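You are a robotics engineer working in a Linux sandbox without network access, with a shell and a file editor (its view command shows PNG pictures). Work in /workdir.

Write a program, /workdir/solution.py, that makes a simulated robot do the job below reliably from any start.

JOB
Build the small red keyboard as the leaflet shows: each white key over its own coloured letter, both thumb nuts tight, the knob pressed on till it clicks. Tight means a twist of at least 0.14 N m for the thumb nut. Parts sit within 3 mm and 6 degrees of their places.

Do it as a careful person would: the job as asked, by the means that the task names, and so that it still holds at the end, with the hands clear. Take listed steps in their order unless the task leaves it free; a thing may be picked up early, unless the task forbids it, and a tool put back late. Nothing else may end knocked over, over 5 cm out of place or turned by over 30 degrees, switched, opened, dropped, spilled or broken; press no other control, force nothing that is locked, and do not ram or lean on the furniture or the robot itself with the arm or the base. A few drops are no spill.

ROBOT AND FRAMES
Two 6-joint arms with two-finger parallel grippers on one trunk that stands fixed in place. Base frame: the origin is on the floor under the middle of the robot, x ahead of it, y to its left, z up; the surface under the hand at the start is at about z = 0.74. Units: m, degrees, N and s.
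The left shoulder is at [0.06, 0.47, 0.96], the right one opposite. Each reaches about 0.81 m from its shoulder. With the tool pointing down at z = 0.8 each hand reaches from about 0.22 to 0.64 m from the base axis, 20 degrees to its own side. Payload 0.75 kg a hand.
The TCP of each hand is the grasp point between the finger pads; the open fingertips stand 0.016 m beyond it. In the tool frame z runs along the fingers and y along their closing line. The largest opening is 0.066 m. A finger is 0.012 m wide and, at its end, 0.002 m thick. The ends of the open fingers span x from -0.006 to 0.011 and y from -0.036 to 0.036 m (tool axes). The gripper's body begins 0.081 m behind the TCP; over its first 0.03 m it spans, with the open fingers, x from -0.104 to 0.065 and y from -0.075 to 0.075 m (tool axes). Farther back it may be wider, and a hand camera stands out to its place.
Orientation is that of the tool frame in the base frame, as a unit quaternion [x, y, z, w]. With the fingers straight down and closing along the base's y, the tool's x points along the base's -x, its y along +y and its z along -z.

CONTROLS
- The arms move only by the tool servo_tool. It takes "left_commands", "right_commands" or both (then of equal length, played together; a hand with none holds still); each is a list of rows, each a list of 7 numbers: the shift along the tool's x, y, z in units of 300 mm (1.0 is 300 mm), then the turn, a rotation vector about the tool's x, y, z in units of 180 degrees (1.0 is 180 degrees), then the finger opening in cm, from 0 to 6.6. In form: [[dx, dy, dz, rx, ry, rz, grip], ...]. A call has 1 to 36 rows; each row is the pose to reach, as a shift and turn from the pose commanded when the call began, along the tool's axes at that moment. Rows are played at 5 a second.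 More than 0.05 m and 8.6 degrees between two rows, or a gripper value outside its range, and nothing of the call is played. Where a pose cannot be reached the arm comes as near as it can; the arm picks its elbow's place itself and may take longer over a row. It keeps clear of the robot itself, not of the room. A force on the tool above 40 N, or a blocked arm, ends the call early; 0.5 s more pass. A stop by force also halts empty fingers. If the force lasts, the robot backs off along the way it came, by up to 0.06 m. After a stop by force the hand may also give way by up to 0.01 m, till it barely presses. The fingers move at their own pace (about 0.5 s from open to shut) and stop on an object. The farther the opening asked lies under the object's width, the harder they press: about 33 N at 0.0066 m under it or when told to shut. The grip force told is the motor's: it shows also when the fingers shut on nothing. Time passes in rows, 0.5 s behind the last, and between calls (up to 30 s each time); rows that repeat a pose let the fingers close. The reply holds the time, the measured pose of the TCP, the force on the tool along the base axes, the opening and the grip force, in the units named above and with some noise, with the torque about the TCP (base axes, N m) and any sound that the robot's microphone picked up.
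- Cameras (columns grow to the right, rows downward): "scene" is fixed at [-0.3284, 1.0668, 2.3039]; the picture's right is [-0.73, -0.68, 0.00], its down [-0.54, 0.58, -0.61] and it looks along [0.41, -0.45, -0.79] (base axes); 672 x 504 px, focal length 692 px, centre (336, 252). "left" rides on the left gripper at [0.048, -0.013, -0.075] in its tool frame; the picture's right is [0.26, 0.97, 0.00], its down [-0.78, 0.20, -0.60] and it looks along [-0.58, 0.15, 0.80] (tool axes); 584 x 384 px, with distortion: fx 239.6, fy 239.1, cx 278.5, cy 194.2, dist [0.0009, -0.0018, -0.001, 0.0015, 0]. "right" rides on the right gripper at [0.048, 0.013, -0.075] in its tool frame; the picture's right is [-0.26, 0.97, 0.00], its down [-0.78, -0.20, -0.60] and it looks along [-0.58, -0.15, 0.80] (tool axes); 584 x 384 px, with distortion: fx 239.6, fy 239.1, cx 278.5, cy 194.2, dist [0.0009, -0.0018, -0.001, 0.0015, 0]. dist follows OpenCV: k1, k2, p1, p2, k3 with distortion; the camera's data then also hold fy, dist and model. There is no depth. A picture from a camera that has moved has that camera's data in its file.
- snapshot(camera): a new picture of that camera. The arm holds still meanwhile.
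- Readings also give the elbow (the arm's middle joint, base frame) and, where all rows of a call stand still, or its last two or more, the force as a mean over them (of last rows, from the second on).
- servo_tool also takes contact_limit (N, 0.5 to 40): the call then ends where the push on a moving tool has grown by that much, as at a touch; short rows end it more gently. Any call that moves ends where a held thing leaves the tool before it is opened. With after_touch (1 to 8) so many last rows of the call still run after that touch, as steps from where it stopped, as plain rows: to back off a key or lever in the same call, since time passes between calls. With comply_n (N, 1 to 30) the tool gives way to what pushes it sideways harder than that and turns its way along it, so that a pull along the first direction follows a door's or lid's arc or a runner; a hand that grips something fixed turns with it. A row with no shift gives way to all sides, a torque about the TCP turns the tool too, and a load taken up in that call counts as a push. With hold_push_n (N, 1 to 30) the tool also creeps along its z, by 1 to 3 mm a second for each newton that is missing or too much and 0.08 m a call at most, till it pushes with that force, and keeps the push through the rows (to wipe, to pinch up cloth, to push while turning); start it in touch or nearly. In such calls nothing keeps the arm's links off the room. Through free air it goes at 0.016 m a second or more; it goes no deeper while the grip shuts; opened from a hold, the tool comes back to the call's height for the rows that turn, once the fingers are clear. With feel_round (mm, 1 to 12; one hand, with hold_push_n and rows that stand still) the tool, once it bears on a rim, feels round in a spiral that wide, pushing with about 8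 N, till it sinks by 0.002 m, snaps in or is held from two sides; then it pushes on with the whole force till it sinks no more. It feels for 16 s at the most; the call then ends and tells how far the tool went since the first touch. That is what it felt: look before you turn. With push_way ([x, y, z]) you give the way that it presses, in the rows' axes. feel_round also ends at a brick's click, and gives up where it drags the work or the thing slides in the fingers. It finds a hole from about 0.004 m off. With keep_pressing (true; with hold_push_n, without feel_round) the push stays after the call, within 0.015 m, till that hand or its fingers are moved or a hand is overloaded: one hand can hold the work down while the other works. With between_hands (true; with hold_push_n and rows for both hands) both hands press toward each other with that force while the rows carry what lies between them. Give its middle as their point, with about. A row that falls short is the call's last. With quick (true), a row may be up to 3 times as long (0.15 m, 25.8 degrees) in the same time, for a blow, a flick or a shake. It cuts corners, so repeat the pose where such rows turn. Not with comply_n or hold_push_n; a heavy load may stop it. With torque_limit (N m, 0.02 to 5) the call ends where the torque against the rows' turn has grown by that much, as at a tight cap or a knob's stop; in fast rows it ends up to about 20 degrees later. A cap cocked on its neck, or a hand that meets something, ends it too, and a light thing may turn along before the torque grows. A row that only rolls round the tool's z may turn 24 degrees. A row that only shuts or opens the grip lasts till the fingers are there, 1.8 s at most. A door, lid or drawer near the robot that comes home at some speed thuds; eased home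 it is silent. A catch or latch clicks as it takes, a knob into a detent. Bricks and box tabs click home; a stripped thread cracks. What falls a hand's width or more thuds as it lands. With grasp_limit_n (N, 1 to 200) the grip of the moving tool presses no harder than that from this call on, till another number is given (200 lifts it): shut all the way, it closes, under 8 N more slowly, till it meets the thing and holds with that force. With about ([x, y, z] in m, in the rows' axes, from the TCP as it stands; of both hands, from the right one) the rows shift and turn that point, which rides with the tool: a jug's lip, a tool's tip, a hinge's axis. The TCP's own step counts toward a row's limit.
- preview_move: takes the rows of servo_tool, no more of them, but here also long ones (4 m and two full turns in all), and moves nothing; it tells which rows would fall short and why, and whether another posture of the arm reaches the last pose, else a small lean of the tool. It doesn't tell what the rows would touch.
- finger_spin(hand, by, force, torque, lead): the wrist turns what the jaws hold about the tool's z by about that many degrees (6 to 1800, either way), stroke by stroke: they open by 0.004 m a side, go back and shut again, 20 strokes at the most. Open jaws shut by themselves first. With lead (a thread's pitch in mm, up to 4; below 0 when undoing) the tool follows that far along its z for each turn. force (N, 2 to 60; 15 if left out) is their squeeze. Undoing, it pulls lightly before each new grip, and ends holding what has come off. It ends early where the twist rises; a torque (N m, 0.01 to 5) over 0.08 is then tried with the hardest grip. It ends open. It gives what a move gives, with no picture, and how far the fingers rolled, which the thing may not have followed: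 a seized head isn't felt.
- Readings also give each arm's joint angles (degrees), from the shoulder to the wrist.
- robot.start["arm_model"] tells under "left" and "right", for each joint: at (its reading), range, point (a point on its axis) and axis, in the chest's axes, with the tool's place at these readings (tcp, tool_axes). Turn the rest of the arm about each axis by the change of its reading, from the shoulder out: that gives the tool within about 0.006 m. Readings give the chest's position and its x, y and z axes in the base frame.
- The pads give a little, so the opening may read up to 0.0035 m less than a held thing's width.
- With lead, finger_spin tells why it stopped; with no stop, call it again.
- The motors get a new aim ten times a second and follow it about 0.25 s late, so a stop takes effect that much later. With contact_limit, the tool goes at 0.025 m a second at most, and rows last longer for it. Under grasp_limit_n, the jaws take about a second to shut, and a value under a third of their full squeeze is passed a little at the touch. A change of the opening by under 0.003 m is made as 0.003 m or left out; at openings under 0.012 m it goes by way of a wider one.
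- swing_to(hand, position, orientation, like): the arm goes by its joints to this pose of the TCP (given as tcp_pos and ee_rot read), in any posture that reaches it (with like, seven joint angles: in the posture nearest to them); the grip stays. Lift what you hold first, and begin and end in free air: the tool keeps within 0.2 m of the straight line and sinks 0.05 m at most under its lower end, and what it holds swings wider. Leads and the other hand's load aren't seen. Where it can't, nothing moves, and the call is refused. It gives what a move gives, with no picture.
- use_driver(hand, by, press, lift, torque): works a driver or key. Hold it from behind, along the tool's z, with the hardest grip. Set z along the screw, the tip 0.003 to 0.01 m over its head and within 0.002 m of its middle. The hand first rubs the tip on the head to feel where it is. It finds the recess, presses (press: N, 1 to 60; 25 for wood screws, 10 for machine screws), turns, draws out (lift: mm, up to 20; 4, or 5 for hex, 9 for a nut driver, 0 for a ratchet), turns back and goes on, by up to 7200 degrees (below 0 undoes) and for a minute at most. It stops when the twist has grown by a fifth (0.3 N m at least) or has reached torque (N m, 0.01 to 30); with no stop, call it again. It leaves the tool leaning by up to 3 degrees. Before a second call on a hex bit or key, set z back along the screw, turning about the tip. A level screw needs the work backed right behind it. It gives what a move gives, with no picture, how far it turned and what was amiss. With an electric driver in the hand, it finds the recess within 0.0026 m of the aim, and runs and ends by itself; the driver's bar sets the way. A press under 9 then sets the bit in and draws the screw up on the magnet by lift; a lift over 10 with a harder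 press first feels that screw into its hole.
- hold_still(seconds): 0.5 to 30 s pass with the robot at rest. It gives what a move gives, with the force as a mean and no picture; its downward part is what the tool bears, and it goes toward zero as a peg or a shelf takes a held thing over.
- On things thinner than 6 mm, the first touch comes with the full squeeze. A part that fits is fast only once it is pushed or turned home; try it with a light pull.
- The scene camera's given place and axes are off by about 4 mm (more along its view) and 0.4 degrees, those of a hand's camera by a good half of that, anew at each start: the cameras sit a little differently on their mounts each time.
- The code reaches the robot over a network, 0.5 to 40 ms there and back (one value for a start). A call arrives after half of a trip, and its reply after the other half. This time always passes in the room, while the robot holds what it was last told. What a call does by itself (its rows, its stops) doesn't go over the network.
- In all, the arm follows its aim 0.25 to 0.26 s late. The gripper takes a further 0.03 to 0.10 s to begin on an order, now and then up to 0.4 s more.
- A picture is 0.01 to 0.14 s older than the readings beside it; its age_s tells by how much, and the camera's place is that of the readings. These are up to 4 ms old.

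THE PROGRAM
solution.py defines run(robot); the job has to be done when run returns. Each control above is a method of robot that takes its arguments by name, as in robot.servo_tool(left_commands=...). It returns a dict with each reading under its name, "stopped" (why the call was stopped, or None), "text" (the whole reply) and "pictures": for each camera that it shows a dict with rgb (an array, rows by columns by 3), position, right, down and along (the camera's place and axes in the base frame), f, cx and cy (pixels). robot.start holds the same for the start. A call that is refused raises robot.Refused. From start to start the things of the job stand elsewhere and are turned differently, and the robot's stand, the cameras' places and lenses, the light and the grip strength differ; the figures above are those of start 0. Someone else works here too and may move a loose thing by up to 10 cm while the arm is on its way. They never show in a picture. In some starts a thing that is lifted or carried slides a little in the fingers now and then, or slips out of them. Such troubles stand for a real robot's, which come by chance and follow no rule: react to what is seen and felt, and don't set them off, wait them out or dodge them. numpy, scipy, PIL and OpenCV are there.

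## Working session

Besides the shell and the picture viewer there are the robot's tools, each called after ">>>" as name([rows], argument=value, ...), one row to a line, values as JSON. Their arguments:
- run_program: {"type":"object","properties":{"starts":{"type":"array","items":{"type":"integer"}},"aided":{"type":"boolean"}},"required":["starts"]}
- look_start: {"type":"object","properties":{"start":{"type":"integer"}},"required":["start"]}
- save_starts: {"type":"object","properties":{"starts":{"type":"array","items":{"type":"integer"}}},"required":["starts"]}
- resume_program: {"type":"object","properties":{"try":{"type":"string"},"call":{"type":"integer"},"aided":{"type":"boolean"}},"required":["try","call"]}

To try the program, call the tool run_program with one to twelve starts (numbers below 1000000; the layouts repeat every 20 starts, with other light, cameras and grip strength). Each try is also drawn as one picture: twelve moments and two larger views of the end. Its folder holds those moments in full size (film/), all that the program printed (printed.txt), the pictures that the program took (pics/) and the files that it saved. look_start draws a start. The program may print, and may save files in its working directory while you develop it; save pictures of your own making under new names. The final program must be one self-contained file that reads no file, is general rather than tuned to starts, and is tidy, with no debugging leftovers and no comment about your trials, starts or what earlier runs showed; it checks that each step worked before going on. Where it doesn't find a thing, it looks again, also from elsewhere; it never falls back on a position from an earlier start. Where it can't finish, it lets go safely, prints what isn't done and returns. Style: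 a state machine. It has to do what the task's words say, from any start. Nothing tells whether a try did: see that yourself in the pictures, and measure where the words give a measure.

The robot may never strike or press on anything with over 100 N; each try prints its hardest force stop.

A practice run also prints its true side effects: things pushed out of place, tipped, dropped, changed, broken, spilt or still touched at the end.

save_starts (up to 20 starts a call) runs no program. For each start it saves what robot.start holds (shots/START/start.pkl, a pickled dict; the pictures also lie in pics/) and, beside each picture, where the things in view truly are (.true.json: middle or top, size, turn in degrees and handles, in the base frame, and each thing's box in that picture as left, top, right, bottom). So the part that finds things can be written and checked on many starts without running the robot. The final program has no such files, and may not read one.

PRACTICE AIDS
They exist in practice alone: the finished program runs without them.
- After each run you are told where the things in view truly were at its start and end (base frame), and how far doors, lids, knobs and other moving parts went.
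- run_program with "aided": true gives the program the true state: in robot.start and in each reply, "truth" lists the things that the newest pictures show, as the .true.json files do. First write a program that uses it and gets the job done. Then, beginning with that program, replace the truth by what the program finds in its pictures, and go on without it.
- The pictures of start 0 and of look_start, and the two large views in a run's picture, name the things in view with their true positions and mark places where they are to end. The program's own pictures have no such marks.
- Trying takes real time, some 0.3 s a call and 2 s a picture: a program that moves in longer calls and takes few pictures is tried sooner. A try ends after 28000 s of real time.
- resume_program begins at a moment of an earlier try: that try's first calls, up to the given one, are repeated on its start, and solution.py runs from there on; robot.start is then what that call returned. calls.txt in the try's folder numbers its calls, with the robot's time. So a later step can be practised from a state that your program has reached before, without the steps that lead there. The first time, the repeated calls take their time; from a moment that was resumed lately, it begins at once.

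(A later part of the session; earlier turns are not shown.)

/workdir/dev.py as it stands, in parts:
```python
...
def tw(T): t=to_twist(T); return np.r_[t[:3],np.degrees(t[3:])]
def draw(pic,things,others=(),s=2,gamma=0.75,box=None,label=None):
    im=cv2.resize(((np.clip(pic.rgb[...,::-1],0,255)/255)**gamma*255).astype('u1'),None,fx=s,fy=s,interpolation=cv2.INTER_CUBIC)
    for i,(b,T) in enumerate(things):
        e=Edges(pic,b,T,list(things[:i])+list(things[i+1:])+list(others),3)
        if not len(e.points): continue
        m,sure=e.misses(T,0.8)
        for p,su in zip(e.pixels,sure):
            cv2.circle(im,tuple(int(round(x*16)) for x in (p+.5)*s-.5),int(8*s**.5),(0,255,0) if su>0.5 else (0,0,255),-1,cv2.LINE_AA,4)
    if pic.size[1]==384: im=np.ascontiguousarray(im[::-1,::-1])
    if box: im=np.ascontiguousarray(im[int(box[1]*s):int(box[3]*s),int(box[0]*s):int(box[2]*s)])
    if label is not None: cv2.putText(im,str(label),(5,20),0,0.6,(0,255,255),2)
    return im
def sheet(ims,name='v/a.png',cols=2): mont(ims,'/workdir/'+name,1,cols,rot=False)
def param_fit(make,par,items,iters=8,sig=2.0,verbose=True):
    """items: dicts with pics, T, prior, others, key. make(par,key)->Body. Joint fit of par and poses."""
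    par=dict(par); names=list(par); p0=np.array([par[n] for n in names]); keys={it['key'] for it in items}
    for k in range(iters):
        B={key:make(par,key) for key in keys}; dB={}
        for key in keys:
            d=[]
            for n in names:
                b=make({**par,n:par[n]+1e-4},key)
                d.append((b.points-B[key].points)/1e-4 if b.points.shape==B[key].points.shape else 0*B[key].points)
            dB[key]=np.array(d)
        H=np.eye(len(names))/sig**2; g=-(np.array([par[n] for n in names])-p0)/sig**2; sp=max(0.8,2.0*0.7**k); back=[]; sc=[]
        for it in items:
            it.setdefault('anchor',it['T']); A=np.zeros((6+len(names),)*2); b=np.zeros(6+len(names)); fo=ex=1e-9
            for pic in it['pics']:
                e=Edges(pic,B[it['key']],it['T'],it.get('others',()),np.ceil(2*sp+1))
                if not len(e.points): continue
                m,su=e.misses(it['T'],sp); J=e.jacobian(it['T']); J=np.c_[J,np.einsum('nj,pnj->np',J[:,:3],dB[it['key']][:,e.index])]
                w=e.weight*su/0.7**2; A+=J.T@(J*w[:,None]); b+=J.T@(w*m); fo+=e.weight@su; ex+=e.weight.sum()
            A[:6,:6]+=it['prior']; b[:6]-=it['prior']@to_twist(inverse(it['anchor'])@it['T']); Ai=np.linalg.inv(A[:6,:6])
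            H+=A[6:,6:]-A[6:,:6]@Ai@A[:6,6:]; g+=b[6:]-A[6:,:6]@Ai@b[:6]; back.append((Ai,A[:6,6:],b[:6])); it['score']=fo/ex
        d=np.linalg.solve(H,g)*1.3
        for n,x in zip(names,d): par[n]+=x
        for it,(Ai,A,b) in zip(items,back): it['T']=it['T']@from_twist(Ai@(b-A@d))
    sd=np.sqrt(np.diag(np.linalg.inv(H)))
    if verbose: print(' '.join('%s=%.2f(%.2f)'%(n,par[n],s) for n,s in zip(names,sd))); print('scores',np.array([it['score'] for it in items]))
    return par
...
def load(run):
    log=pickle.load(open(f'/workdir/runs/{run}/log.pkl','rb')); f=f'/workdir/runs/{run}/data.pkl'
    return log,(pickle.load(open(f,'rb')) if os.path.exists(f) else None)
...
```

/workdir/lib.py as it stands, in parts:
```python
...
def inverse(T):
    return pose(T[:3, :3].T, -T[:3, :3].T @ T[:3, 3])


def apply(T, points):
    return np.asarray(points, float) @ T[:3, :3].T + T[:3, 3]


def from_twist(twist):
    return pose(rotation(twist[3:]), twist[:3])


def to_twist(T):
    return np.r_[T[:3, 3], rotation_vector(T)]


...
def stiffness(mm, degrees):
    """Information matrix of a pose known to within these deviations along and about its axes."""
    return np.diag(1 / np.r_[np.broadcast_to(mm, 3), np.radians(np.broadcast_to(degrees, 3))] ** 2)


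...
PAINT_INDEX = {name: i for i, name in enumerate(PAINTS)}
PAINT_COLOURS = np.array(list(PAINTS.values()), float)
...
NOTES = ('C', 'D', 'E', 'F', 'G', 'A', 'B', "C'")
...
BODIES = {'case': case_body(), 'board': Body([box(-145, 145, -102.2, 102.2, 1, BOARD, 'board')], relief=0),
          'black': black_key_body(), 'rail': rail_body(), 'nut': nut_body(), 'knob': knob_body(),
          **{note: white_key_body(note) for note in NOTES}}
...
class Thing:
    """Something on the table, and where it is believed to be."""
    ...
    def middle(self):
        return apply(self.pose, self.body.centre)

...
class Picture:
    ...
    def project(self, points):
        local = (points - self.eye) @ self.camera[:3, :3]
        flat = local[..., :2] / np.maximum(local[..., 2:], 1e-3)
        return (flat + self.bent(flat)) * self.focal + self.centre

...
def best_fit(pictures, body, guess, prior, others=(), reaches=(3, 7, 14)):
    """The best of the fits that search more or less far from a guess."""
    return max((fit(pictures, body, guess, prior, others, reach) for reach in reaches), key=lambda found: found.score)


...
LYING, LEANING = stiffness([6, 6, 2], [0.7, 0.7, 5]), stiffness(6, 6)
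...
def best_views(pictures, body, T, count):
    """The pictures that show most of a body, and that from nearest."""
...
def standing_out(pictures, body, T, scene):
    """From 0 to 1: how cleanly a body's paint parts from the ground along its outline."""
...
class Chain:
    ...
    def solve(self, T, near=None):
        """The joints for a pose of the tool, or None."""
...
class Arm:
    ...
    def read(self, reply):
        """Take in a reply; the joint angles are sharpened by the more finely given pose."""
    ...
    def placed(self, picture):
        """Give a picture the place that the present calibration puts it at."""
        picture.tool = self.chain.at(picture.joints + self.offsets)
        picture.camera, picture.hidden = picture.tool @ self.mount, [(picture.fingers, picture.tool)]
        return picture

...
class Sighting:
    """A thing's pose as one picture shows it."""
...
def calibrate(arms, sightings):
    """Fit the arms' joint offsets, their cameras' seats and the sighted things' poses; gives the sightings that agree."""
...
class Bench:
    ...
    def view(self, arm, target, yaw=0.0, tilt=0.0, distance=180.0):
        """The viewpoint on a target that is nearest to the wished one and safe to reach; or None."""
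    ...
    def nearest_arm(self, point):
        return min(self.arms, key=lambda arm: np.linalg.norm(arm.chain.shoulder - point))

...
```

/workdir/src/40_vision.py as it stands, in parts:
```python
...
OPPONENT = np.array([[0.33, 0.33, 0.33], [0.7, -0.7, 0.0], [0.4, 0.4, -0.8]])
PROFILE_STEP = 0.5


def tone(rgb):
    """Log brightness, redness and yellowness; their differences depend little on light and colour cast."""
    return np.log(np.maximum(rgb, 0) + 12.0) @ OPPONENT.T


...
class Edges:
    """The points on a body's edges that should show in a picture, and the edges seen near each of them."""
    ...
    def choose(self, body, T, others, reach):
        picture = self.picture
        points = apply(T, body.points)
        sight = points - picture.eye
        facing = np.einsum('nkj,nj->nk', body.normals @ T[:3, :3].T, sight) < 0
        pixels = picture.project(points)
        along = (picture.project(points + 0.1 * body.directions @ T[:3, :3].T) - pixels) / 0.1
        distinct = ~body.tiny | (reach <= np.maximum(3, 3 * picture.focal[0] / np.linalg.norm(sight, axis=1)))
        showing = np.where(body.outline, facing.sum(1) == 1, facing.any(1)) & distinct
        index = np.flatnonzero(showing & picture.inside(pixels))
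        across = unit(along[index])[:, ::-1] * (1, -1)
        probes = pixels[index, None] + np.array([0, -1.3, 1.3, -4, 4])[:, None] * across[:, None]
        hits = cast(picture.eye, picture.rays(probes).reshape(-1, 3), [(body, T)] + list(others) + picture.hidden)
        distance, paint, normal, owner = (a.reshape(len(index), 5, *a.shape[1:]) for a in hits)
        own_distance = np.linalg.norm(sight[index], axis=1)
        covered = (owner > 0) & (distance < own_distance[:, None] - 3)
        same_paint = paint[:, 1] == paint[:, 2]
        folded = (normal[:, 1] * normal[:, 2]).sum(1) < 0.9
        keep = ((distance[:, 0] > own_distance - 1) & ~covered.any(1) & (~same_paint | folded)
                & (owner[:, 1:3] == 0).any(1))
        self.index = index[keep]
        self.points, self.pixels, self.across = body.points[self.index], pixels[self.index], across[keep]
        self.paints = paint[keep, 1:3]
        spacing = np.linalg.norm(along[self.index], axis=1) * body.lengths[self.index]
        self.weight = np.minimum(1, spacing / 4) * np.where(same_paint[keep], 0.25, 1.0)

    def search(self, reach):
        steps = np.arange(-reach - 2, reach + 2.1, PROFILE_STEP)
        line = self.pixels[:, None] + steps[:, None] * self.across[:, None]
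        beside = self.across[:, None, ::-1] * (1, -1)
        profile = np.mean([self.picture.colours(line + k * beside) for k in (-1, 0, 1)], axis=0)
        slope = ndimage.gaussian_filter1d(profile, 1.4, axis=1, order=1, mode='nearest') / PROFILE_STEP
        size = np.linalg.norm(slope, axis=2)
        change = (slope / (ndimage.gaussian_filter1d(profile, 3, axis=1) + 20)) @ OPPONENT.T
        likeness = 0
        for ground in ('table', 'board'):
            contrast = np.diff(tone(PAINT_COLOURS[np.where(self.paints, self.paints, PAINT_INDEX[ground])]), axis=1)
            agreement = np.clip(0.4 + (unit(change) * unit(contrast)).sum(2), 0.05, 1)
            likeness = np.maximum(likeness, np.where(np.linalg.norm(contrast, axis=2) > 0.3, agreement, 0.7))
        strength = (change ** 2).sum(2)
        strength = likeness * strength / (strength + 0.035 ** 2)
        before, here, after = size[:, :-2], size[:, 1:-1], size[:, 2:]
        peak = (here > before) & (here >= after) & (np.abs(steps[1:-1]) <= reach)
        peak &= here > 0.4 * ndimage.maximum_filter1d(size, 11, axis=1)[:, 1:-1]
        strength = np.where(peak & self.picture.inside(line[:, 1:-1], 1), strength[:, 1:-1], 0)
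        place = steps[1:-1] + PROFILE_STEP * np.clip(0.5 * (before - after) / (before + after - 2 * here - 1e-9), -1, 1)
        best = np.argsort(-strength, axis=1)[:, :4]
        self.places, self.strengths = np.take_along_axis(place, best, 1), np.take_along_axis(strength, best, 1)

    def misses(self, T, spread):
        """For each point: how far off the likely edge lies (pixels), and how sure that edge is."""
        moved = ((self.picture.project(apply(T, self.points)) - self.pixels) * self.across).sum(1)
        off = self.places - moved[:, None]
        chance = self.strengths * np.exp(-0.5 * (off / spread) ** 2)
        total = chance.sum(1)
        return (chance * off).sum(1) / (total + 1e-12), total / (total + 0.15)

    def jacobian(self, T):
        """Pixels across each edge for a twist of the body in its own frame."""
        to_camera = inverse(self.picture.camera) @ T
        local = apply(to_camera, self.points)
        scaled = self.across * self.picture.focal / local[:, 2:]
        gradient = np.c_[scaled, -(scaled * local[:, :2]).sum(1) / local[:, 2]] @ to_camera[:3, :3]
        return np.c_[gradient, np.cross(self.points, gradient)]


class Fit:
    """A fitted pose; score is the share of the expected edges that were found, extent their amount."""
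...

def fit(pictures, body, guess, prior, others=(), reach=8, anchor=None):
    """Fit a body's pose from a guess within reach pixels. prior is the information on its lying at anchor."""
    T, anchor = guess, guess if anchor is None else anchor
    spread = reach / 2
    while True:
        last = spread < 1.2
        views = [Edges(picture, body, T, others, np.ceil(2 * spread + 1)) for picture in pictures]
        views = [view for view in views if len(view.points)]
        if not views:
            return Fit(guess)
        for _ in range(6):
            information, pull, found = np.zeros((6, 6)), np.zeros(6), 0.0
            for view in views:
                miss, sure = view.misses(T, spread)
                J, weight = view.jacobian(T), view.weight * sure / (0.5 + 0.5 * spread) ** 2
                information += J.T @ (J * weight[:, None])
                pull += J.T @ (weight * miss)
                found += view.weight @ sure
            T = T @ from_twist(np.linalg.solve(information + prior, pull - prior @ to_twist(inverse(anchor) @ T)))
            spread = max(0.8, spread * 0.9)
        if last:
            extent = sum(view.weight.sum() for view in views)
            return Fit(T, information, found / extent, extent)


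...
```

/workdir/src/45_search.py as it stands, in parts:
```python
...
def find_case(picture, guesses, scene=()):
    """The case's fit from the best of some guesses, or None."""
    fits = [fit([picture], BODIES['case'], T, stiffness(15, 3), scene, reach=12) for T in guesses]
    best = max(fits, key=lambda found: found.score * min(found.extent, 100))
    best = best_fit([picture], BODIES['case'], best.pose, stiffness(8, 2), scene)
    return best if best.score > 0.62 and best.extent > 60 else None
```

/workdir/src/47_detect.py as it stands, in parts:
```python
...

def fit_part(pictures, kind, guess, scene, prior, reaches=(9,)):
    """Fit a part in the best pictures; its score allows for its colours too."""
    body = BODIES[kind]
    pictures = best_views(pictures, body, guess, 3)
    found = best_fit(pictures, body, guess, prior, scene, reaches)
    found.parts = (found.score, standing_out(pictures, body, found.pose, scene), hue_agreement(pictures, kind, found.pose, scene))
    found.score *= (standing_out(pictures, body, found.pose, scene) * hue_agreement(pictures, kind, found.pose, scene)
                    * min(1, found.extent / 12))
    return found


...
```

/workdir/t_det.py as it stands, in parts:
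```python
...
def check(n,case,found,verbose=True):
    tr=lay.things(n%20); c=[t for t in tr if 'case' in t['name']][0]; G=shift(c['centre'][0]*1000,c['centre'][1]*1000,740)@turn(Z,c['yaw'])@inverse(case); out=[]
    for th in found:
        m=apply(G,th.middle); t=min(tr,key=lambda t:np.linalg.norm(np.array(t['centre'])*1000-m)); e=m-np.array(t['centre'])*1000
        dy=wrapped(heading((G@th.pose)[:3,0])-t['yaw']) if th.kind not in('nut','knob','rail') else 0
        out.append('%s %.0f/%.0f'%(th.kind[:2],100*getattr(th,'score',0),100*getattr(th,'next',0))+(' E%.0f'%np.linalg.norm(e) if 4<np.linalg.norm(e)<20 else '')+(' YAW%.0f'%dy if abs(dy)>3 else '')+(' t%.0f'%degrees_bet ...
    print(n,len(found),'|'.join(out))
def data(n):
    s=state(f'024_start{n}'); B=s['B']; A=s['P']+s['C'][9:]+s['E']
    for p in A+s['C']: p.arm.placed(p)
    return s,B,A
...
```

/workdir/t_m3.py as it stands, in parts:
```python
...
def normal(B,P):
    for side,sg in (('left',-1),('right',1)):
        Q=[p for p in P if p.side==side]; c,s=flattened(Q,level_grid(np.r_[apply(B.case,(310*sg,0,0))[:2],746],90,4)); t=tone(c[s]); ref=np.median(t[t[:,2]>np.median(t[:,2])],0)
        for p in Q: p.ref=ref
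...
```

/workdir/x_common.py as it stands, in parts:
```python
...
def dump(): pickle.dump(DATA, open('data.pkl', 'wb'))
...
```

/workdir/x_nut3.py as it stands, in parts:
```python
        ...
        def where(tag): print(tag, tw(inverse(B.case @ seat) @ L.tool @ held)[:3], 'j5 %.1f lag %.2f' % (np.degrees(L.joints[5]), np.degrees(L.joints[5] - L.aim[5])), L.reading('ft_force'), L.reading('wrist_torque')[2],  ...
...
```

View /workdir/v/a.png

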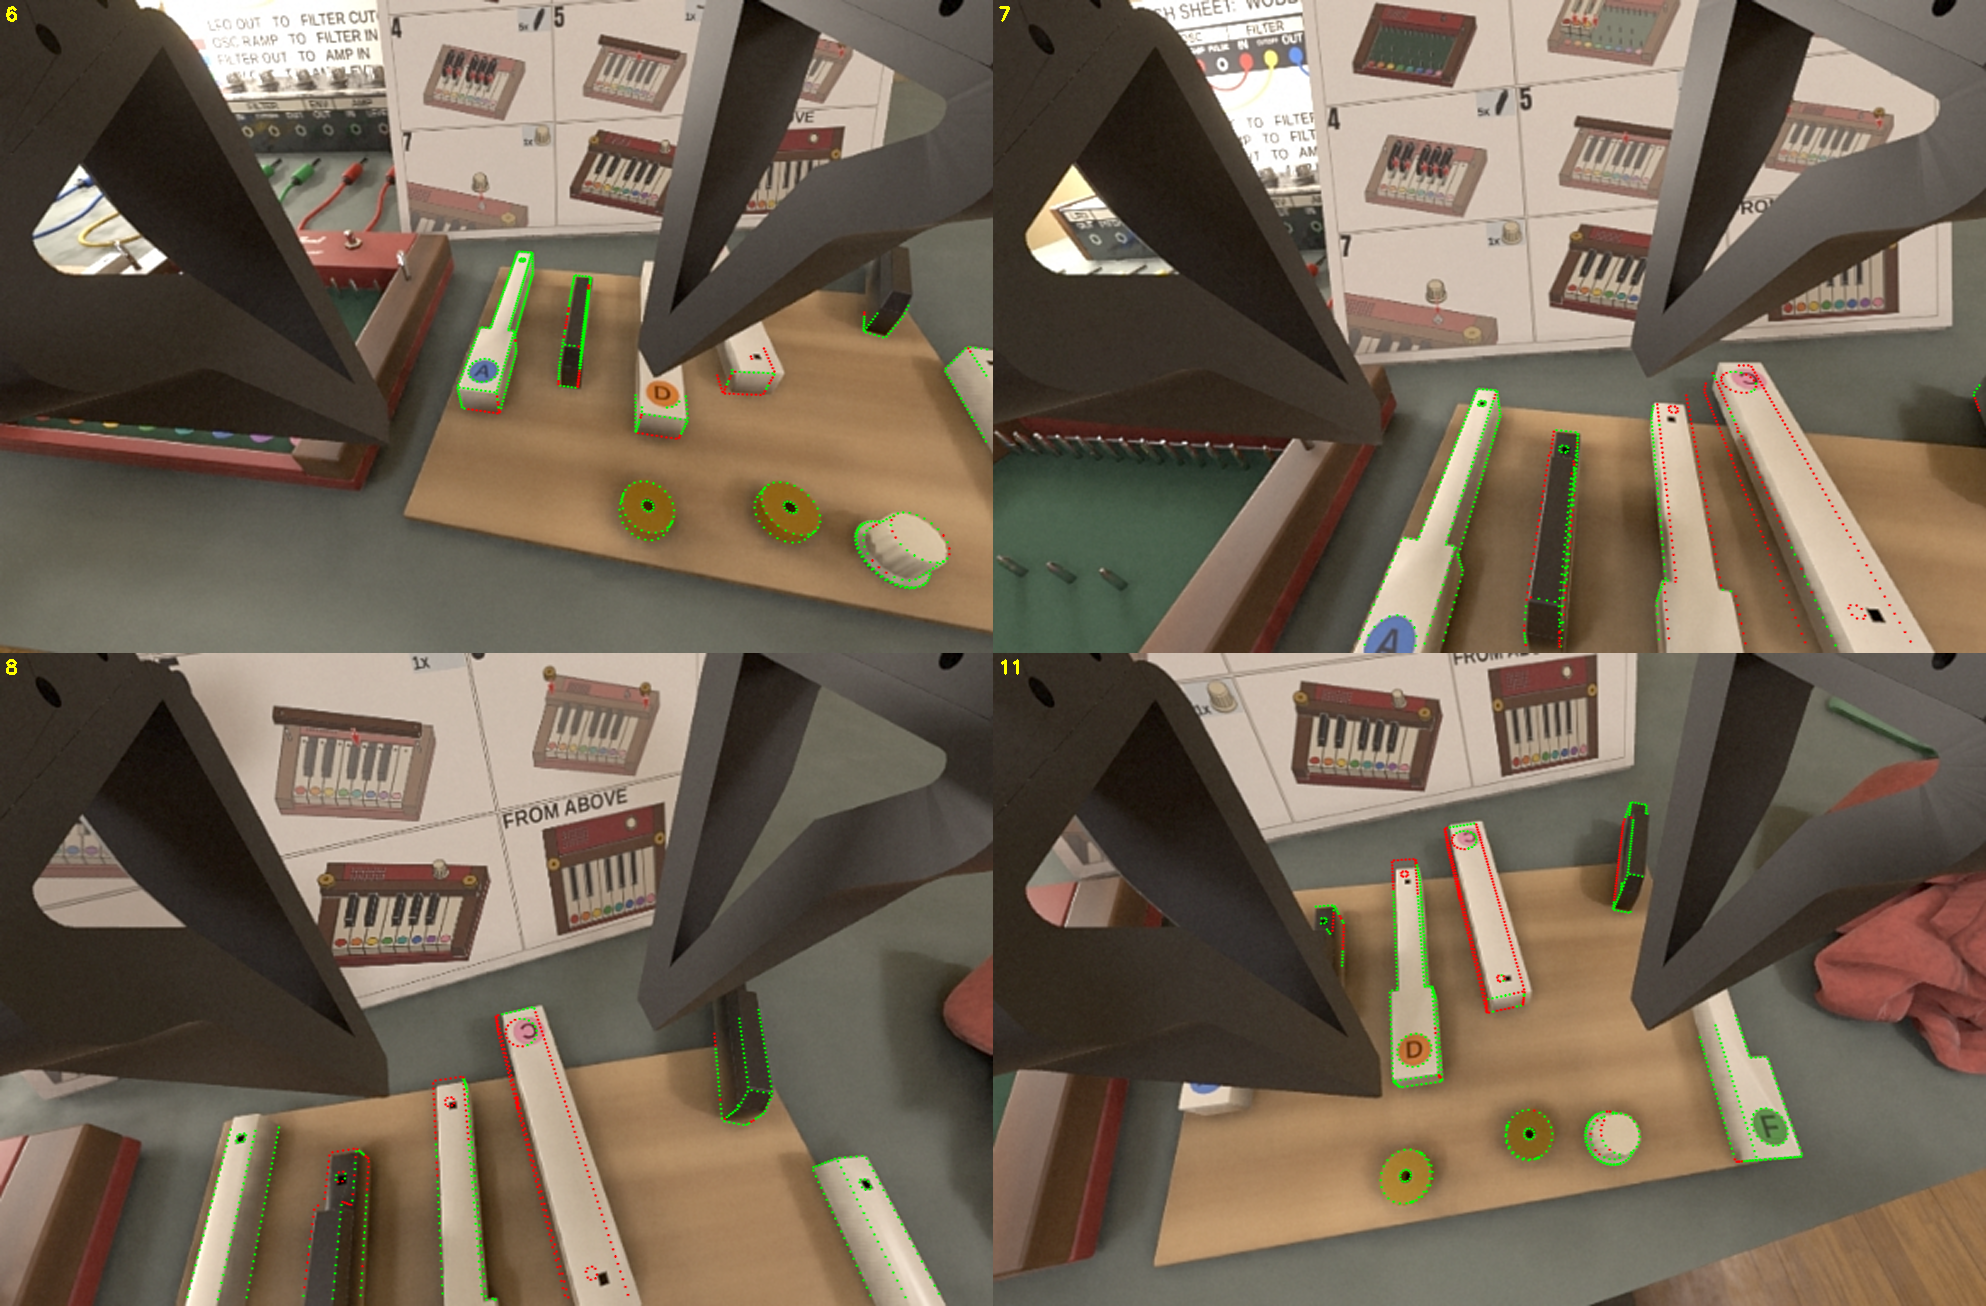

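```bash
cd /workdir; cat > t_ref.py <<'E'
from t_det import *
def refine(B,pictures,keys):
    scene=[(t.body,t.pose) for t in keys+[B.case]]; new=[]
    for key in keys:
        others=[(t.body,t.pose) for t in keys+[B.case] if t is not key]
        for p in best_views(pictures,key.body,key.pose,7):
            f=best_fit([p],key.body,key.pose,stiffness(6,2),others,(4,9,16))
            if f.score>.7 and f.extent>45: new.append(Sighting(p,key,f))
    kept=[s for s in B.sightings if s.thing is B.case]
    B.sightings=calibrate(B.arms,kept+new)
    for p in pictures: p.arm.placed(p)
    return len(new)+len(kept),len(B.sightings)
if __name__=='__main__':
  lib.log=lambda *a:None
  for n in map(int,sys.argv[1:]):
    s,B,A=data(n); t=time.time(); areas=[([p for p in A if p.arm is arm],apply(B.case.pose,(x,0,0)),220) for arm,x in zip(B.arms,(-320,320))]
    keys=[Thing(k,T) for k,T in pickle.load(open(f'/tmp/found{n}.pkl','rb')) if k in NOTES and T[2,2]>.9]
    for it in range(2):
        o=[a.offsets.copy() for a in B.arms]; c=refine(B,A,keys)
        print(n,c,'%.0fs'%(time.time()-t),[np.degrees(a.offsets-x).round(1) for a,x in zip(B.arms,o)],'misfit %.1f'%np.median([x.misfit for x in B.sightings if x.thing is not B.case]),tw(inverse(B.right.told_mount)@B.right.mount).round(1))
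    check(n,B.case.pose,keys)
    pickle.dump((B,A,keys),open(f'/tmp/ref{n}.pkl','wb'))
E
export OMP_NUM_THREADS=1 OPENBLAS_NUM_THREADS=1; (python t_ref.py 8 9 10 11 12 13 > /tmp/a.txt 2>&1 & sleep 1; python t_ref.py 14 15 16 17 18 19 > /tmp/b.txt 2>&1; wait); cat /tmp/a.txt /tmp/b.txt | sed 's/array//g; s/ 0\/0//g'
```

```text
8 (40, 40) 5s [([-0.3,  0. , -0.1, -0. ,  0. , -0. ]), ([-0.3, -0.2,  0.7,  0.2, -0.6, -0.9])] misfit 1.8 [ 3.3  3.8  0.9  0.  -0.2 -0.2]
8 (40, 40) 9s [([-0., -0.,  0.,  0., -0.,  0.]), ([-0. , -0. ,  0. , -0. , -0. , -0.1])] misfit 1.9 [ 3.3  3.7  0.9  0.  -0.2 -0.2]
8 6 E|B t4|C|G|D|C' t16
9 (52, 52) 5s [([-0.1,  0. , -0.1, -0. ,  0. , -0.1]), ([ 0. ,  0.1, -0.2, -0. ,  0. , -0.2])] misfit 1.3 [ 0.1  2.3 -0.8  0.2 -0.1 -0.1]
9 (52, 52) 9s [([ 0.,  0., -0., -0.,  0.,  0.]), ([-0., -0.,  0.,  0., -0.,  0.])] misfit 1.3 [ 0.1  2.3 -0.8  0.2 -0.1 -0.1]
9 8 E|B|C|G E5|F t10|A|D|C'
10 (49, 49) 4s [([ 0.,  0., -0., -0., -0., -0.]), ([-0.1, -0.2,  0.1,  0. ,  0. ,  0. ])] misfit 1.5 [ 0.   0.2 -1.7 -0.2 -0.2 -0.1]
10 (50, 50) 8s [([ 0.,  0.,  0.,  0., -0.,  0.]), ([ 0., -0.,  0.,  0., -0.,  0.])] misfit 1.5 [-0.   0.2 -1.8 -0.2 -0.1 -0.1]
10 7 E|B|F|G|C|C'|D
11 (54, 52) 5s [([-0.3,  0. ,  0. ,  0. , -0. , -0. ]), ([-0.1,  0.2, -0.2,  0.1, -0.1, -0.3])] misfit 1.3 [-1.3  1.6 -0.5  0.   0.   0.1]
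11 (54, 52) 10s [([-0., -0.,  0.,  0., -0.,  0.]), ([-0.,  0., -0.,  0.,  0., -0.])] misfit 1.3 [-1.3  1.6 -0.5  0.   0.1  0.1]
11 8 E|B|F t6|G|A|C|D|C'
12 (51, 51) 5s [([-0.4,  0. , -0. ,  0. ,  0. , -0. ]), ([-0.3,  0. , -0.2,  0. , -0. , -0.7])] misfit 1.4 [-1.6 -1.3  0.8  0.2  0.1  0.1]
12 (52, 52) 9s [([-0., -0.,  0.,  0., -0.,  0.]), ([-0., -0.,  0.,  0., -0., -0.])] misfit 1.3 [-1.6 -1.3  0.8  0.1  0.1  0.1]
12 8 E|B|F|G t5|C|C'|A|D
13 (48, 47) 5s [([ 0.,  0., -0.,  0., -0.,  0.]), ([-0. ,  0. , -0. ,  0. ,  0. , -0.2])] misfit 1.4 [-0.1 -0.5 -0.5  0.3 -0.  -0. ]
13 (48, 47) 10s [([ 0.,  0., -0., -0.,  0., -0.]), ([-0.,  0., -0.,  0.,  0.,  0.])] misfit 1.4 [-0.1 -0.5 -0.5  0.3 -0.  -0. ]
13 7 F|E|C|A|C'|D|G t5
14 (54, 54) 5s [([ 0.1,  0. , -0.1, -0. ,  0. , -0. ]), ([-0.1, -0.2,  0.1,  0.1,  0. ,  0. ])] misfit 1.4 [ 1.1 -0.6  7.7  0.1 -0.1 -0.1]
14 (55, 55) 10s [([-0., -0.,  0.,  0., -0., -0.]), ([-0., -0.,  0., -0., -0.,  0.])] misfit 1.3 [ 1.1 -0.7  7.7  0.1 -0.1 -0.1]
14 8 B|E|F|A|C|G t6|C'|D
15 (53, 53) 5s [([-0.5, -0. ,  0. ,  0. , -0. , -0.1]), ([-0.2,  0. , -0. ,  0.1, -0.3, -0.6])] misfit 1.1 [-0.2  2.   3.4  0.1  0.1  0.1]
15 (53, 53) 9s [([-0.,  0., -0.,  0.,  0., -0.]), ([ 0.,  0., -0.,  0., -0.,  0.])] misfit 1.1 [-0.1  2.1  3.4  0.1  0.1  0.1]
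15 8 E|B|G|F|C'|D t5|C|A
16 (51, 51) 5s [([-0.3, -0. , -0. ,  0. ,  0. , -0. ]), ([-0.1, -0.1,  0. ,  0. , -0.1, -0.6])] misfit 1.6 [-1.  -0.7  1.7 -0.1  0.1  0.1]
16 (51, 51) 8s [([-0., -0., -0., -0.,  0.,  0.]), ([ 0. , -0.1,  0.1, -0. , -0.1, -0. ])] misfit 1.5 [-1.  -0.8  1.9 -0.1  0.1  0.1]
16 7 D|E|B|C|G E4 t9|F t7|A
17 (47, 46) 5s [([ 0.1,  0. , -0. , -0. ,  0. , -0. ]), ([-0.1, -0.1, -0.1,  0.1,  0.1, -0.2])] misfit 1.4 [ 2.  -2.8  1.   0.1  0.1  0.1]
17 (46, 46) 9s [([ 0.,  0.,  0., -0., -0.,  0.]), ([ 0., -0.,  0.,  0., -0.,  0.])] misfit 1.5 [ 2.  -2.9  1.   0.1  0.1  0.1]
17 8 E|B|C' E5|G E4|C|F E6|A YAW-85 t5|D
18 (56, 54) 5s [([-0.1, -0. ,  0. , -0. , -0.1,  0.1]), ([ 0. ,  0.3, -0.3, -0.1,  0. , -0.2])] misfit 2.8 [-0.4  2.9  0.9  0.1 -0.  -0. ]
18 (56, 55) 10s [([-0., -0., -0., -0.,  0., -0.]), ([-0., -0.,  0.,  0., -0.,  0.])] misfit 2.7 [-0.4  2.5  1.   0.  -0.  -0. ]
18 8 E|B|A|D|C'|C|G t12|F
19 (52, 51) 5s [([ 0.,  0., -0., -0.,  0., -0.]), ([-0.1, -0.1,  0.2,  0. , -0.1, -0. ])] misfit 1.3 [-0.1 -0.1 -0.5 -0.   0.1  0.1]
19 (52, 51) 9s [([ 0., -0., -0.,  0.,  0., -0.]), ([-0.,  0., -0.,  0.,  0.,  0.])] misfit 1.1 [ 0.1 -0.2 -0.5 -0.   0.1  0.1]
19 7 E|F|A|G|C|D|C'
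```

```bash
cd /workdir; cp src/40_vision.py /tmp/40_old.py; python - <<'E'
s=open('src/40_vision.py').read()
a=s.index('    def misses(self')
b=s.index('    def jacobian')
s=s[:a]+s[b:]
a=s.index('def fit(pictures')
s=s[:a]+'''def attraction(off, strengths, spread):
    """For each point: how far off its likely edge lies (pixels), and how sure that edge is."""
    chance = strengths * np.exp(-0.5 * (off / spread) ** 2)
    total = chance.sum(-1)
    return (chance * off).sum(-1) / (total + 1e-12), total / (total + 0.15)


def fit(pictures, body, guess, prior, others=(), reach=10):
    """Fit a body's pose within reach pixels of a guess; prior is the information on its lying there."""
    T = guess
    for reach, draws in ((reach, SCATTER), (5, SCATTER[:16]), (3, SCATTER[:1])):
        views = [view for view in (Edges(picture, body, T, others, reach) for picture in pictures) if len(view.points)]
        if not views:
            return Fit(guess)
        J, weight, places, strengths = map(np.concatenate, zip(*(
            (view.jacobian(T), view.weight, view.places, view.strengths) for view in views)))
        squares, strayed = (J[:, :, None] * J[:, None]).reshape(-1, 36), to_twist(inverse(guess) @ T)
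        leeway = prior + (weight @ squares).reshape(6, 6) / weight.sum() / (reach / 3) ** 2
        twists = draws @ np.linalg.inv(np.linalg.cholesky(leeway))
        for spread in np.geomspace(max(reach / 4, 1), 0.8, 9):
            miss, sure = attraction(places - (twists @ J.T)[..., None], strengths, spread)
            trust = weight * sure / (0.5 + 0.5 * spread) ** 2
            information = (trust @ squares).reshape(-1, 6, 6)
            pull = (trust * miss) @ J - (twists + strayed) @ prior
            twists = twists + np.linalg.solve(information + prior, pull[..., None])[..., 0]
        best = np.argmax(sure @ weight - 0.5 * ((twists + strayed) @ prior * (twists + strayed)).sum(1))
        T = T @ from_twist(twists[best])
    return Fit(T, information[best], sure[best] @ weight / weight.sum(), weight.sum())


'''
s=s.replace("PROFILE_STEP = 0.5\n","PROFILE_STEP = 0.5\nSCATTER = np.vstack([np.zeros(6), np.random.default_rng(0).normal(size=(47, 6))])\n")
s=s.replace("        self.paints = paint[keep, 1:3]\n","        self.paints, self.light = paint[keep, 1:3], np.where(paint > 0, 0.6 + 0.4 * normal[..., 2].clip(0), 0.85)[keep, 1:3]\n")
s=s.replace("contrast = np.diff(tone(PAINT_COLOURS[np.where(self.paints, self.paints, PAINT_INDEX[ground])]), axis=1)","""colours = PAINT_COLOURS[np.where(self.paints, self.paints, PAINT_INDEX[ground])] * self.light[..., None]
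            contrast = np.diff(tone(colours), axis=1)""")
open('src/40_vision.py','w').write(s)
s=open('src/45_search.py').read()
s=s.replace("best = best_fit([picture], BODIES['case'], best.pose, stiffness(8, 2), scene)","best = fit([picture], BODIES['case'], best.pose, stiffness(8, 2), scene)")
open('src/45_search.py','w').write(s)
s=open('src/47_detect.py').read()
s=s.replace("reaches=(9,)","reach=12").replace("best_fit(pictures, body, guess, prior, scene, reaches)","fit(pictures, body, guess, prior, scene, reach)")
open('src/47_detect.py','w').write(s)
s=open('dev.py').read()
s=s.replace("m,sure=e.misses(T,0.8)","m,sure=attraction(e.places,e.strengths,0.8)").replace("m,su=e.misses(it['T'],sp)","m,su=attraction(e.places,e.strengths,sp)")
open('dev.py','w').write(s)
E
grep -n "tone(PAINT\|PAINT_COLOURS" src/40_vision.py
export OMP_NUM_THREADS=1 OPENBLAS_NUM_THREADS=1; (python t_det.py 8 9 10 11 12 13 > /tmp/a.txt 2>&1 & sleep 1; python t_det.py 14 15 16 17 18 19 > /tmp/b.txt 2>&1; wait); cat /tmp/a.txt /tmp/b.txt
```

```text
110:            colours = PAINT_COLOURS[np.where(self.paints, self.paints, PAINT_INDEX[ground])] * self.light[..., None]
     False D rest [0.43 0.54 0.94 0.85 0.34]
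36s 8 15 E 85/51|B 78/28|C 76/38|G 75/49|D 67/45 E8|C' 59/37 E4 t19|ra 74/0|nu 79/0|nu 54/0 E5|kn 49/0|bl 66/50|bl 63/45|bl 54/37|bl 53/40 E5|bl 46/38 YAW82
33s 9 17 E 86/49|B 79/30|C 77/44|G 77/52 E5|F 75/29 t7|A 73/48|D 59/41|C' 54/27 E4|ra 78/0|nu 62/0|nu 41/0|kn 60/0|bl 62/46 E5|bl 60/46|bl 56/48 t14|bl 47/40|bl 44/39
     False rail rest [0.49 0.72 0.69 1.   0.48]
32s 10 16 E 84/48|B 81/31|F 80/33|G 77/48|C 72/43|C' 71/39|D 68/44|ra 79/0|nu 69/0|nu 58/0|kn 64/0|bl 58/42|bl 56/53|bl 53/48 YAW180|bl 49/46 YAW179 t8|bl 44/37
     False rail rest [0.44 0.59 0.75 1.   0.44]
28s 11 17 B 82/30|E 82/57|F 80/27 t4|G 76/53|A 75/49|C 74/43|D 72/45|C' 71/38|ra 79/0|nu 77/0|nu 72/0|kn 70/0|bl 70/62|bl 67/54 t8|bl 66/50|bl 59/44|bl 40/39 YAW-179 t6
     False black rest [0.47 0.7  0.66 1.   0.54]
31s 12 17 E 83/55|B 83/36|F 80/33|G 77/51|C 74/46|C' 68/39|A 52/37|D 44/37|ra 74/0 E5|nu 46/0|nu 45/0|kn 54/0|bl 62/44|bl 55/46|bl 54/39|bl 53/53 YAW-90|bl 51/49 YAW-90
     True black rest [0.48 0.68 0.7  1.   0.62]
42s 13 16 F 80/30 E5|E 79/46|C 79/43|A 78/51|C' 77/43|D 76/47|G 76/50|ra 78/0|nu 74/0|nu 53/0|kn 54/0|bl 64/45 t5|bl 63/47|bl 58/44|bl 50/36|bl 51/60 YAW180 t168
     False rail rest [0.42 0.71 0.6  1.   0.45]
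29s 14 17 B 85/30|E 83/50|F 82/40|A 79/50|C' 75/41|G 74/55|D 73/51|C 70/45|ra 78/0|nu 66/0|nu 60/0|kn 74/0|bl 68/55|bl 64/46|bl 54/44|bl 57/52 YAW-48 t160|bl 44/30 E6 t172
     False black rest [0.46 0.64 0.72 1.   0.48]
35s 15 17 E 86/57|B 83/32|G 79/57|F 76/40 E5|C' 76/34|C 74/44|D 71/51|A 63/44|ra 79/0|nu 57/0|nu 54/0|kn 67/0|bl 71/57|bl 69/51|bl 53/46|bl 51/32|bl 47/44 E9 YAW179
     False black rest [0.43 0.66 0.65 1.   0.61]
31s 16 17 D 83/50|E 80/50|B 75/32|C 74/50|G 71/48 E4 t6|F 69/27|A 52/39|ra 74/0|nu 42/0|nu 41/0|kn 58/0|bl 63/42|bl 60/43|bl 60/54 E4|bl 58/41|bl 52/39 E5|C' 48/0 YAW180 t180
     False D rest [0.43 0.55 0.78 1.   0.67]
49s 17 16 E 82/48|B 78/34|C' 73/34 E6|C 71/46|G 71/45 E4|F 66/35 E8|D 54/50 YAW-86 t7|ra 76/0|nu 80/0 E4|nu 66/0|kn 48/0|bl 64/53|bl 63/47|bl 60/47 t7|bl 53/49|bl 44/43 YAW-28 t164
43s 18 15 E 83/53|B 77/37|A 75/51|D 75/49|C' 73/43|C 71/39|G 70/46|F 67/30|ra 74/0|nu 77/0|kn 64/0 t14|bl 68/56|bl 65/46|bl 59/53|bl 57/43
39s 19 16 E 85/55|F 84/42|A 80/53|G 80/52|C 73/40|D 58/41 E6|C' 52/29 E10|ra 79/0|nu 83/0|nu 67/0|kn 68/0|bl 64/47 t9|bl 63/50|bl 62/51|bl 48/43|bl 44/31
```

```bash
cd /workdir; cat > t_v2.py <<'E'
from t_det import *
n=int(sys.argv[1]); s,B,A=data(n); F=[Thing(k,T) for k,T in pickle.load(open(f'/tmp/found{n}.pkl','rb'))]; ims=[]
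for i in sys.argv[2:]:
    th=F[int(i)]; sc=[(t.body,t.pose) for t in F+[B.case] if t is not th]
    for p in best_views([p for p in A if p.arm is B.nearest_arm(th.middle+(0,-150,0))],th.body,th.pose,4):
        f=fit([p],th.body,th.pose,LYING,sc,14); print(th.kind,A.index(p),tw(inverse(th.pose)@f.pose).round(1),'%.2f %d %.2f'%(f.score,f.extent,standing_out([p],th.body,f.pose,sc)))
        c=p.size-p.project(apply(f.pose,th.body.centre)); c=np.clip(c,100,p.size-100)
        ims.append(draw(p,[(th.body,f.pose)],sc,s=2.4,box=(*(c-100),*(c+100)),label=A.index(p)))
sheet(ims,cols=4)
E
python t_v2.py 19 5 6 15
```

```text
D 19 [ 0.7  0.1 -2.7 -1.3 -0.5 -0.5] 0.76 139 0.98
D 18 [-2.2  1.5 -2.4 -0.  -0.3 -1.3] 0.84 137 0.98
D 16 [ 0.3  0.1 -0.3 -0.2 -0.7 -0.7] 0.85 126 0.98
D 17 [-2.2  1.2 -6.9 -1.4  0.1 -2.3] 0.77 100 1.00
C' 18 [ 1.4 -1.3 -4.8 -0.1 -1.3 -0.1] 0.85 145 1.00
C' 16 [-0.5  0.1 -1.6 -0.2 -0.1  0.1] 0.84 94 1.00
C' 17 [-0.  -0.9 -8.8  0.4 -2.  -0.1] 0.84 110 1.00
C' 19 [-0.3 -8.8 -2.4 -0.1 -0.  -0. ] 0.71 101 0.83
black 7 [-0.9  4.6 -6.4  0.1  2.3 -0.4] 0.80 121 0.86
black 14 [-0.3  1.2 -1.2  0.5 -0.8 -0.2] 0.68 85 0.70
black 17 [ 8.5  0.  -0.3  0.3 -0.1 -1. ] 0.70 53 0.79
black 16 [-0.9 -2.9  1.6  0.5  0.3  1.3] 0.67 63 0.47
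```

View /workdir/v/a.png

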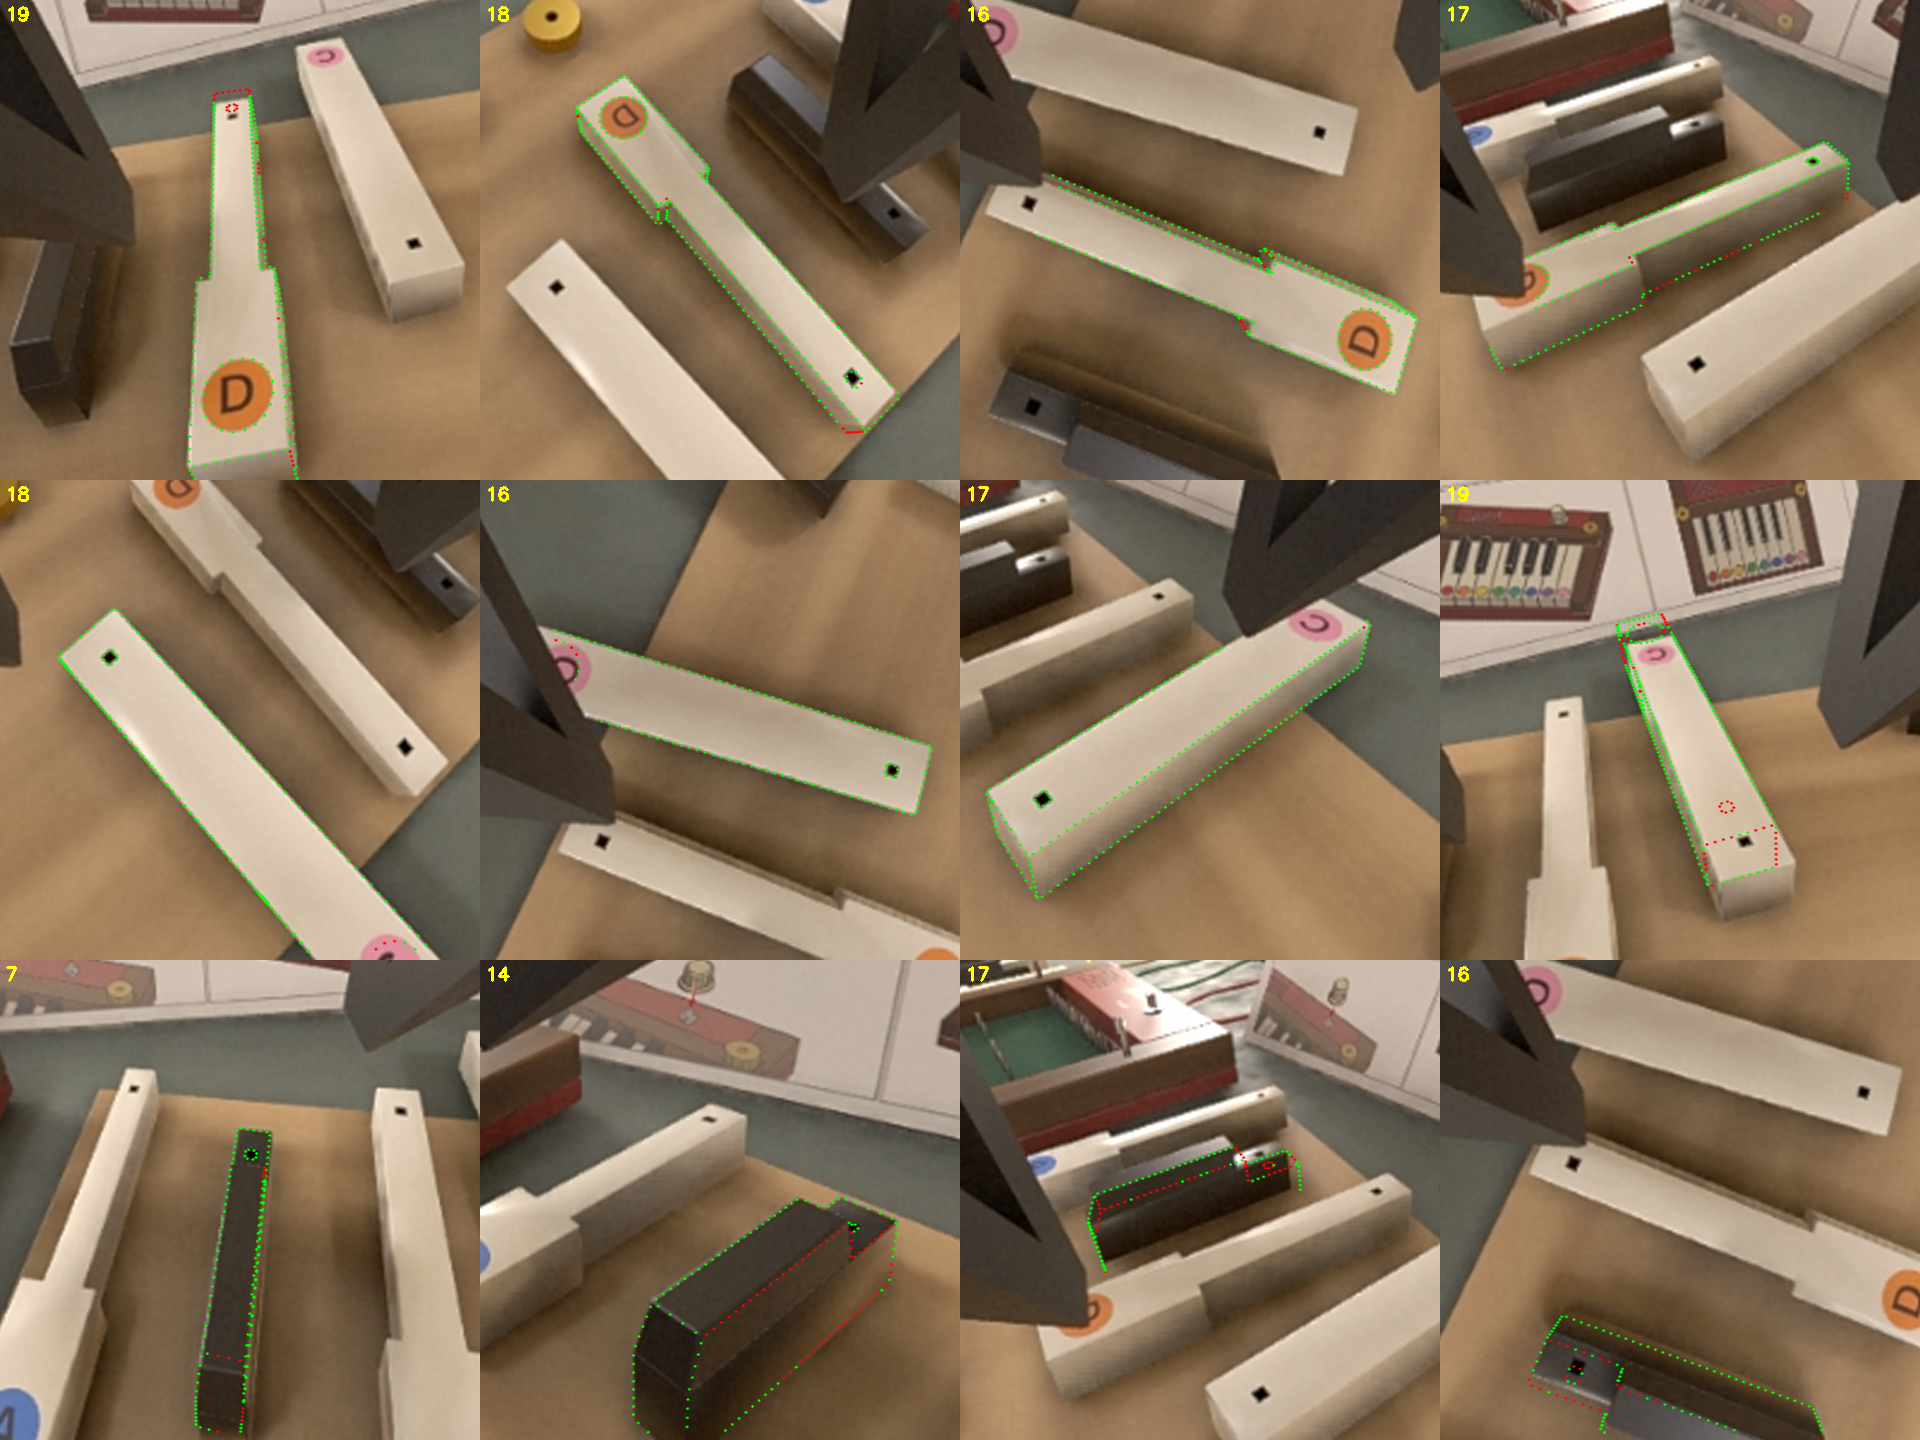

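```bash
cd /workdir; sed -i 's/best_fit(\[p\],key.body,key.pose,stiffness(6,2),others,(4,9,16))/fit([p],key.body,key.pose,stiffness(6,2),others,14)/' t_ref.py; export OMP_NUM_THREADS=1 OPENBLAS_NUM_THREADS=1; python t_ref.py 19 18 12 > /dev/null; cat > t_res.py <<'E'
from t_det import *
for n in map(int,sys.argv[1:]):
    B,A,keys=pickle.load(open(f'/tmp/ref{n}.pkl','rb')); print(n,[(k.kind,round(k.middle[2],1)) for k in keys])
    for i,p in enumerate(A):
        S=[s for s in B.sightings if s.picture is p]
        if S and p.arm is B.right: print(' ',i,np.degrees(p.joints).round(0),' '.join(s.thing.kind[:2]+str((apply(p.camera@s.seen,s.thing.body.centre)-s.thing.middle).round(1)) for s in S).replace('  ',' '))
E
python t_res.py 19 18
```

```text
19 [('E', np.float64(755.3)), ('F', np.float64(757.2)), ('A', np.float64(756.0)), ('G', np.float64(755.8)), ('C', np.float64(756.4)), ('D', np.float64(756.4)), ("C'", np.float64(757.2))]
  6 [ 70.  49.  47. -10.  76.  50.] A[ 0.1 -0.1 -0.2]
  7 [ 62.  54.  42. -16.  69.  45.] A[-0.7 -0.1 1.3] D[-0.7 0.2 1.7] C'[ 0.2 -0.1 -0.6]
  8 [49. 59. 28. -1. 93. 48.] F[ 0. -0.5 -0.4] D[-1.2 0.4 2.6] C'[-0.5 0.4 3.5]
  9 [37. 42. 60.  4. 86. 36.] F[0.2 1. 4.4]
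  10 [48. 23. 92.  5. 72. 44.] F[-0.3 0.3 1.7]
  11 [56. 41. 61.  6. 84. 54.] F[-0. -0.5 -0.8] D[-0.2 0.3 -0.1] C'[-3.1 0.2 3.5]
  12 [69. 53. 24. -4. 83.  9.] ca[ 0.4 0.8 -0.6] A[ 0.1 -0.3 0. ]
  13 [ 51.  52.  38.  23.  71. -55.] ca[-0.1 -0.7 0.3]
  14 [ 64.  37.  84.  11.  21. -19.] ca[ 0.3 0.3 -0.2] A[ 0.5 0.7 -0.7]
  15 [69. 41. 48. -5. 72.  9.] ca[ 0.2 0.5 -0.5] A[ 0.2 -0.1 -0.8]
  16 [41. 45. 61. 24. 70. 92.] D[ 0.2 -0.5 2.1] C'[ 0.3 -0.  1.1]
  17 [ 48.  30.  92.  10.  40. -31.] A[ 0.5 2.5 -1.4] D[ 0.2 0.7 -1. ] C'[ 0.3 0.2 -1.1]
  18 [ 56.  49.  50. -13.  80. -93.] F[-0.3 -0.4 -1.6] D[-0.1 0.2 -0.5] C'[0.2 0. 0.3]
  19 [ 64.  38.  75. -23.  59.  72.] F[ 1. -1.8 -1.5] A[ 0.3 -0.1 0.3] D[ 0.1 -0.5 0. ] C'[-1.1 -0.  0.6]
18 [('E', np.float64(756.8)), ('B', np.float64(756.8)), ('A', np.float64(756.5)), ('D', np.float64(757.0)), ("C'", np.float64(757.4)), ('C', np.float64(755.7)), ('G', np.float64(755.1)), ('F', np.float64(756.9))]
  6 [53. 57. 30.  9. 99. 55.] A[-1.9 0.3 2.4]
  7 [51. 60. 28. -7. 88. 53.] A[-0.4 0.5 1.3] D[ 0.2 -0.1 -0.5] C'[ 0.2 -2.3 -3.7]
  8 [39. 44. 57.  0. 80. 40.] A[ 0.5 -0.7 1.2] D[-0.6 -0.4 5.1] C'[-0.2 0.1 3.6] F[ 0. -0.7 -0.9]
  9 [26. 37. 68.  5. 85. 26.] F[-0.1 0.4 5.5]
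  10 [ 35.  17. 101.   6.  70.  35.] F[-0.4 0.4 0.9]
  11 [46. 32. 77.  7. 79. 45.] D[-1.3 -0.2 2.1] C'[-2.8 0.8 4. ] F[-0. -1.6 -2. ]
  12 [60. 33. 61. -0. 66.  0.] ca[ 0.3 0.7 -0.5] A[-2.4 -0.3 2.4]
  13 [ 52.  39.  55.  10.  69. -29.] ca[ 0.1 0.1 -0.1] A[-0.5 -0.4 0.4]
  14 [ 42.  35.  87.  48.  40. -80.] ca[-0.1 -0.4 -0. ] A[ 0.2 0.6 -1. ]
  15 [ 73.  46.  38. -16.  85.  55.] ca[-0.5 -0.4 0.3]
  16 [29. 41. 70. 27. 73. 82.] D[0.6 0.1 1.3] C'[-0.2 -0.1 0.1]
  17 [ 35.  24. 101.  18.  40. -45.] D[ 0.1 1.1 -1.6] C'[-0.3 0. -0.8]
  18 [ 46.  38.  70. -10.  70. -99.] D[ 0.1 0. -0.3] C'[1.2 0. 4.3] F[0.1 0.4 0.2]
  19 [ 53.  28.  94. -21.  49.  68.] D[-2.1 0.1 2. ] C'[-1.1 0.5 0.5] F[ 1.7 -3.9 -3.9]
```

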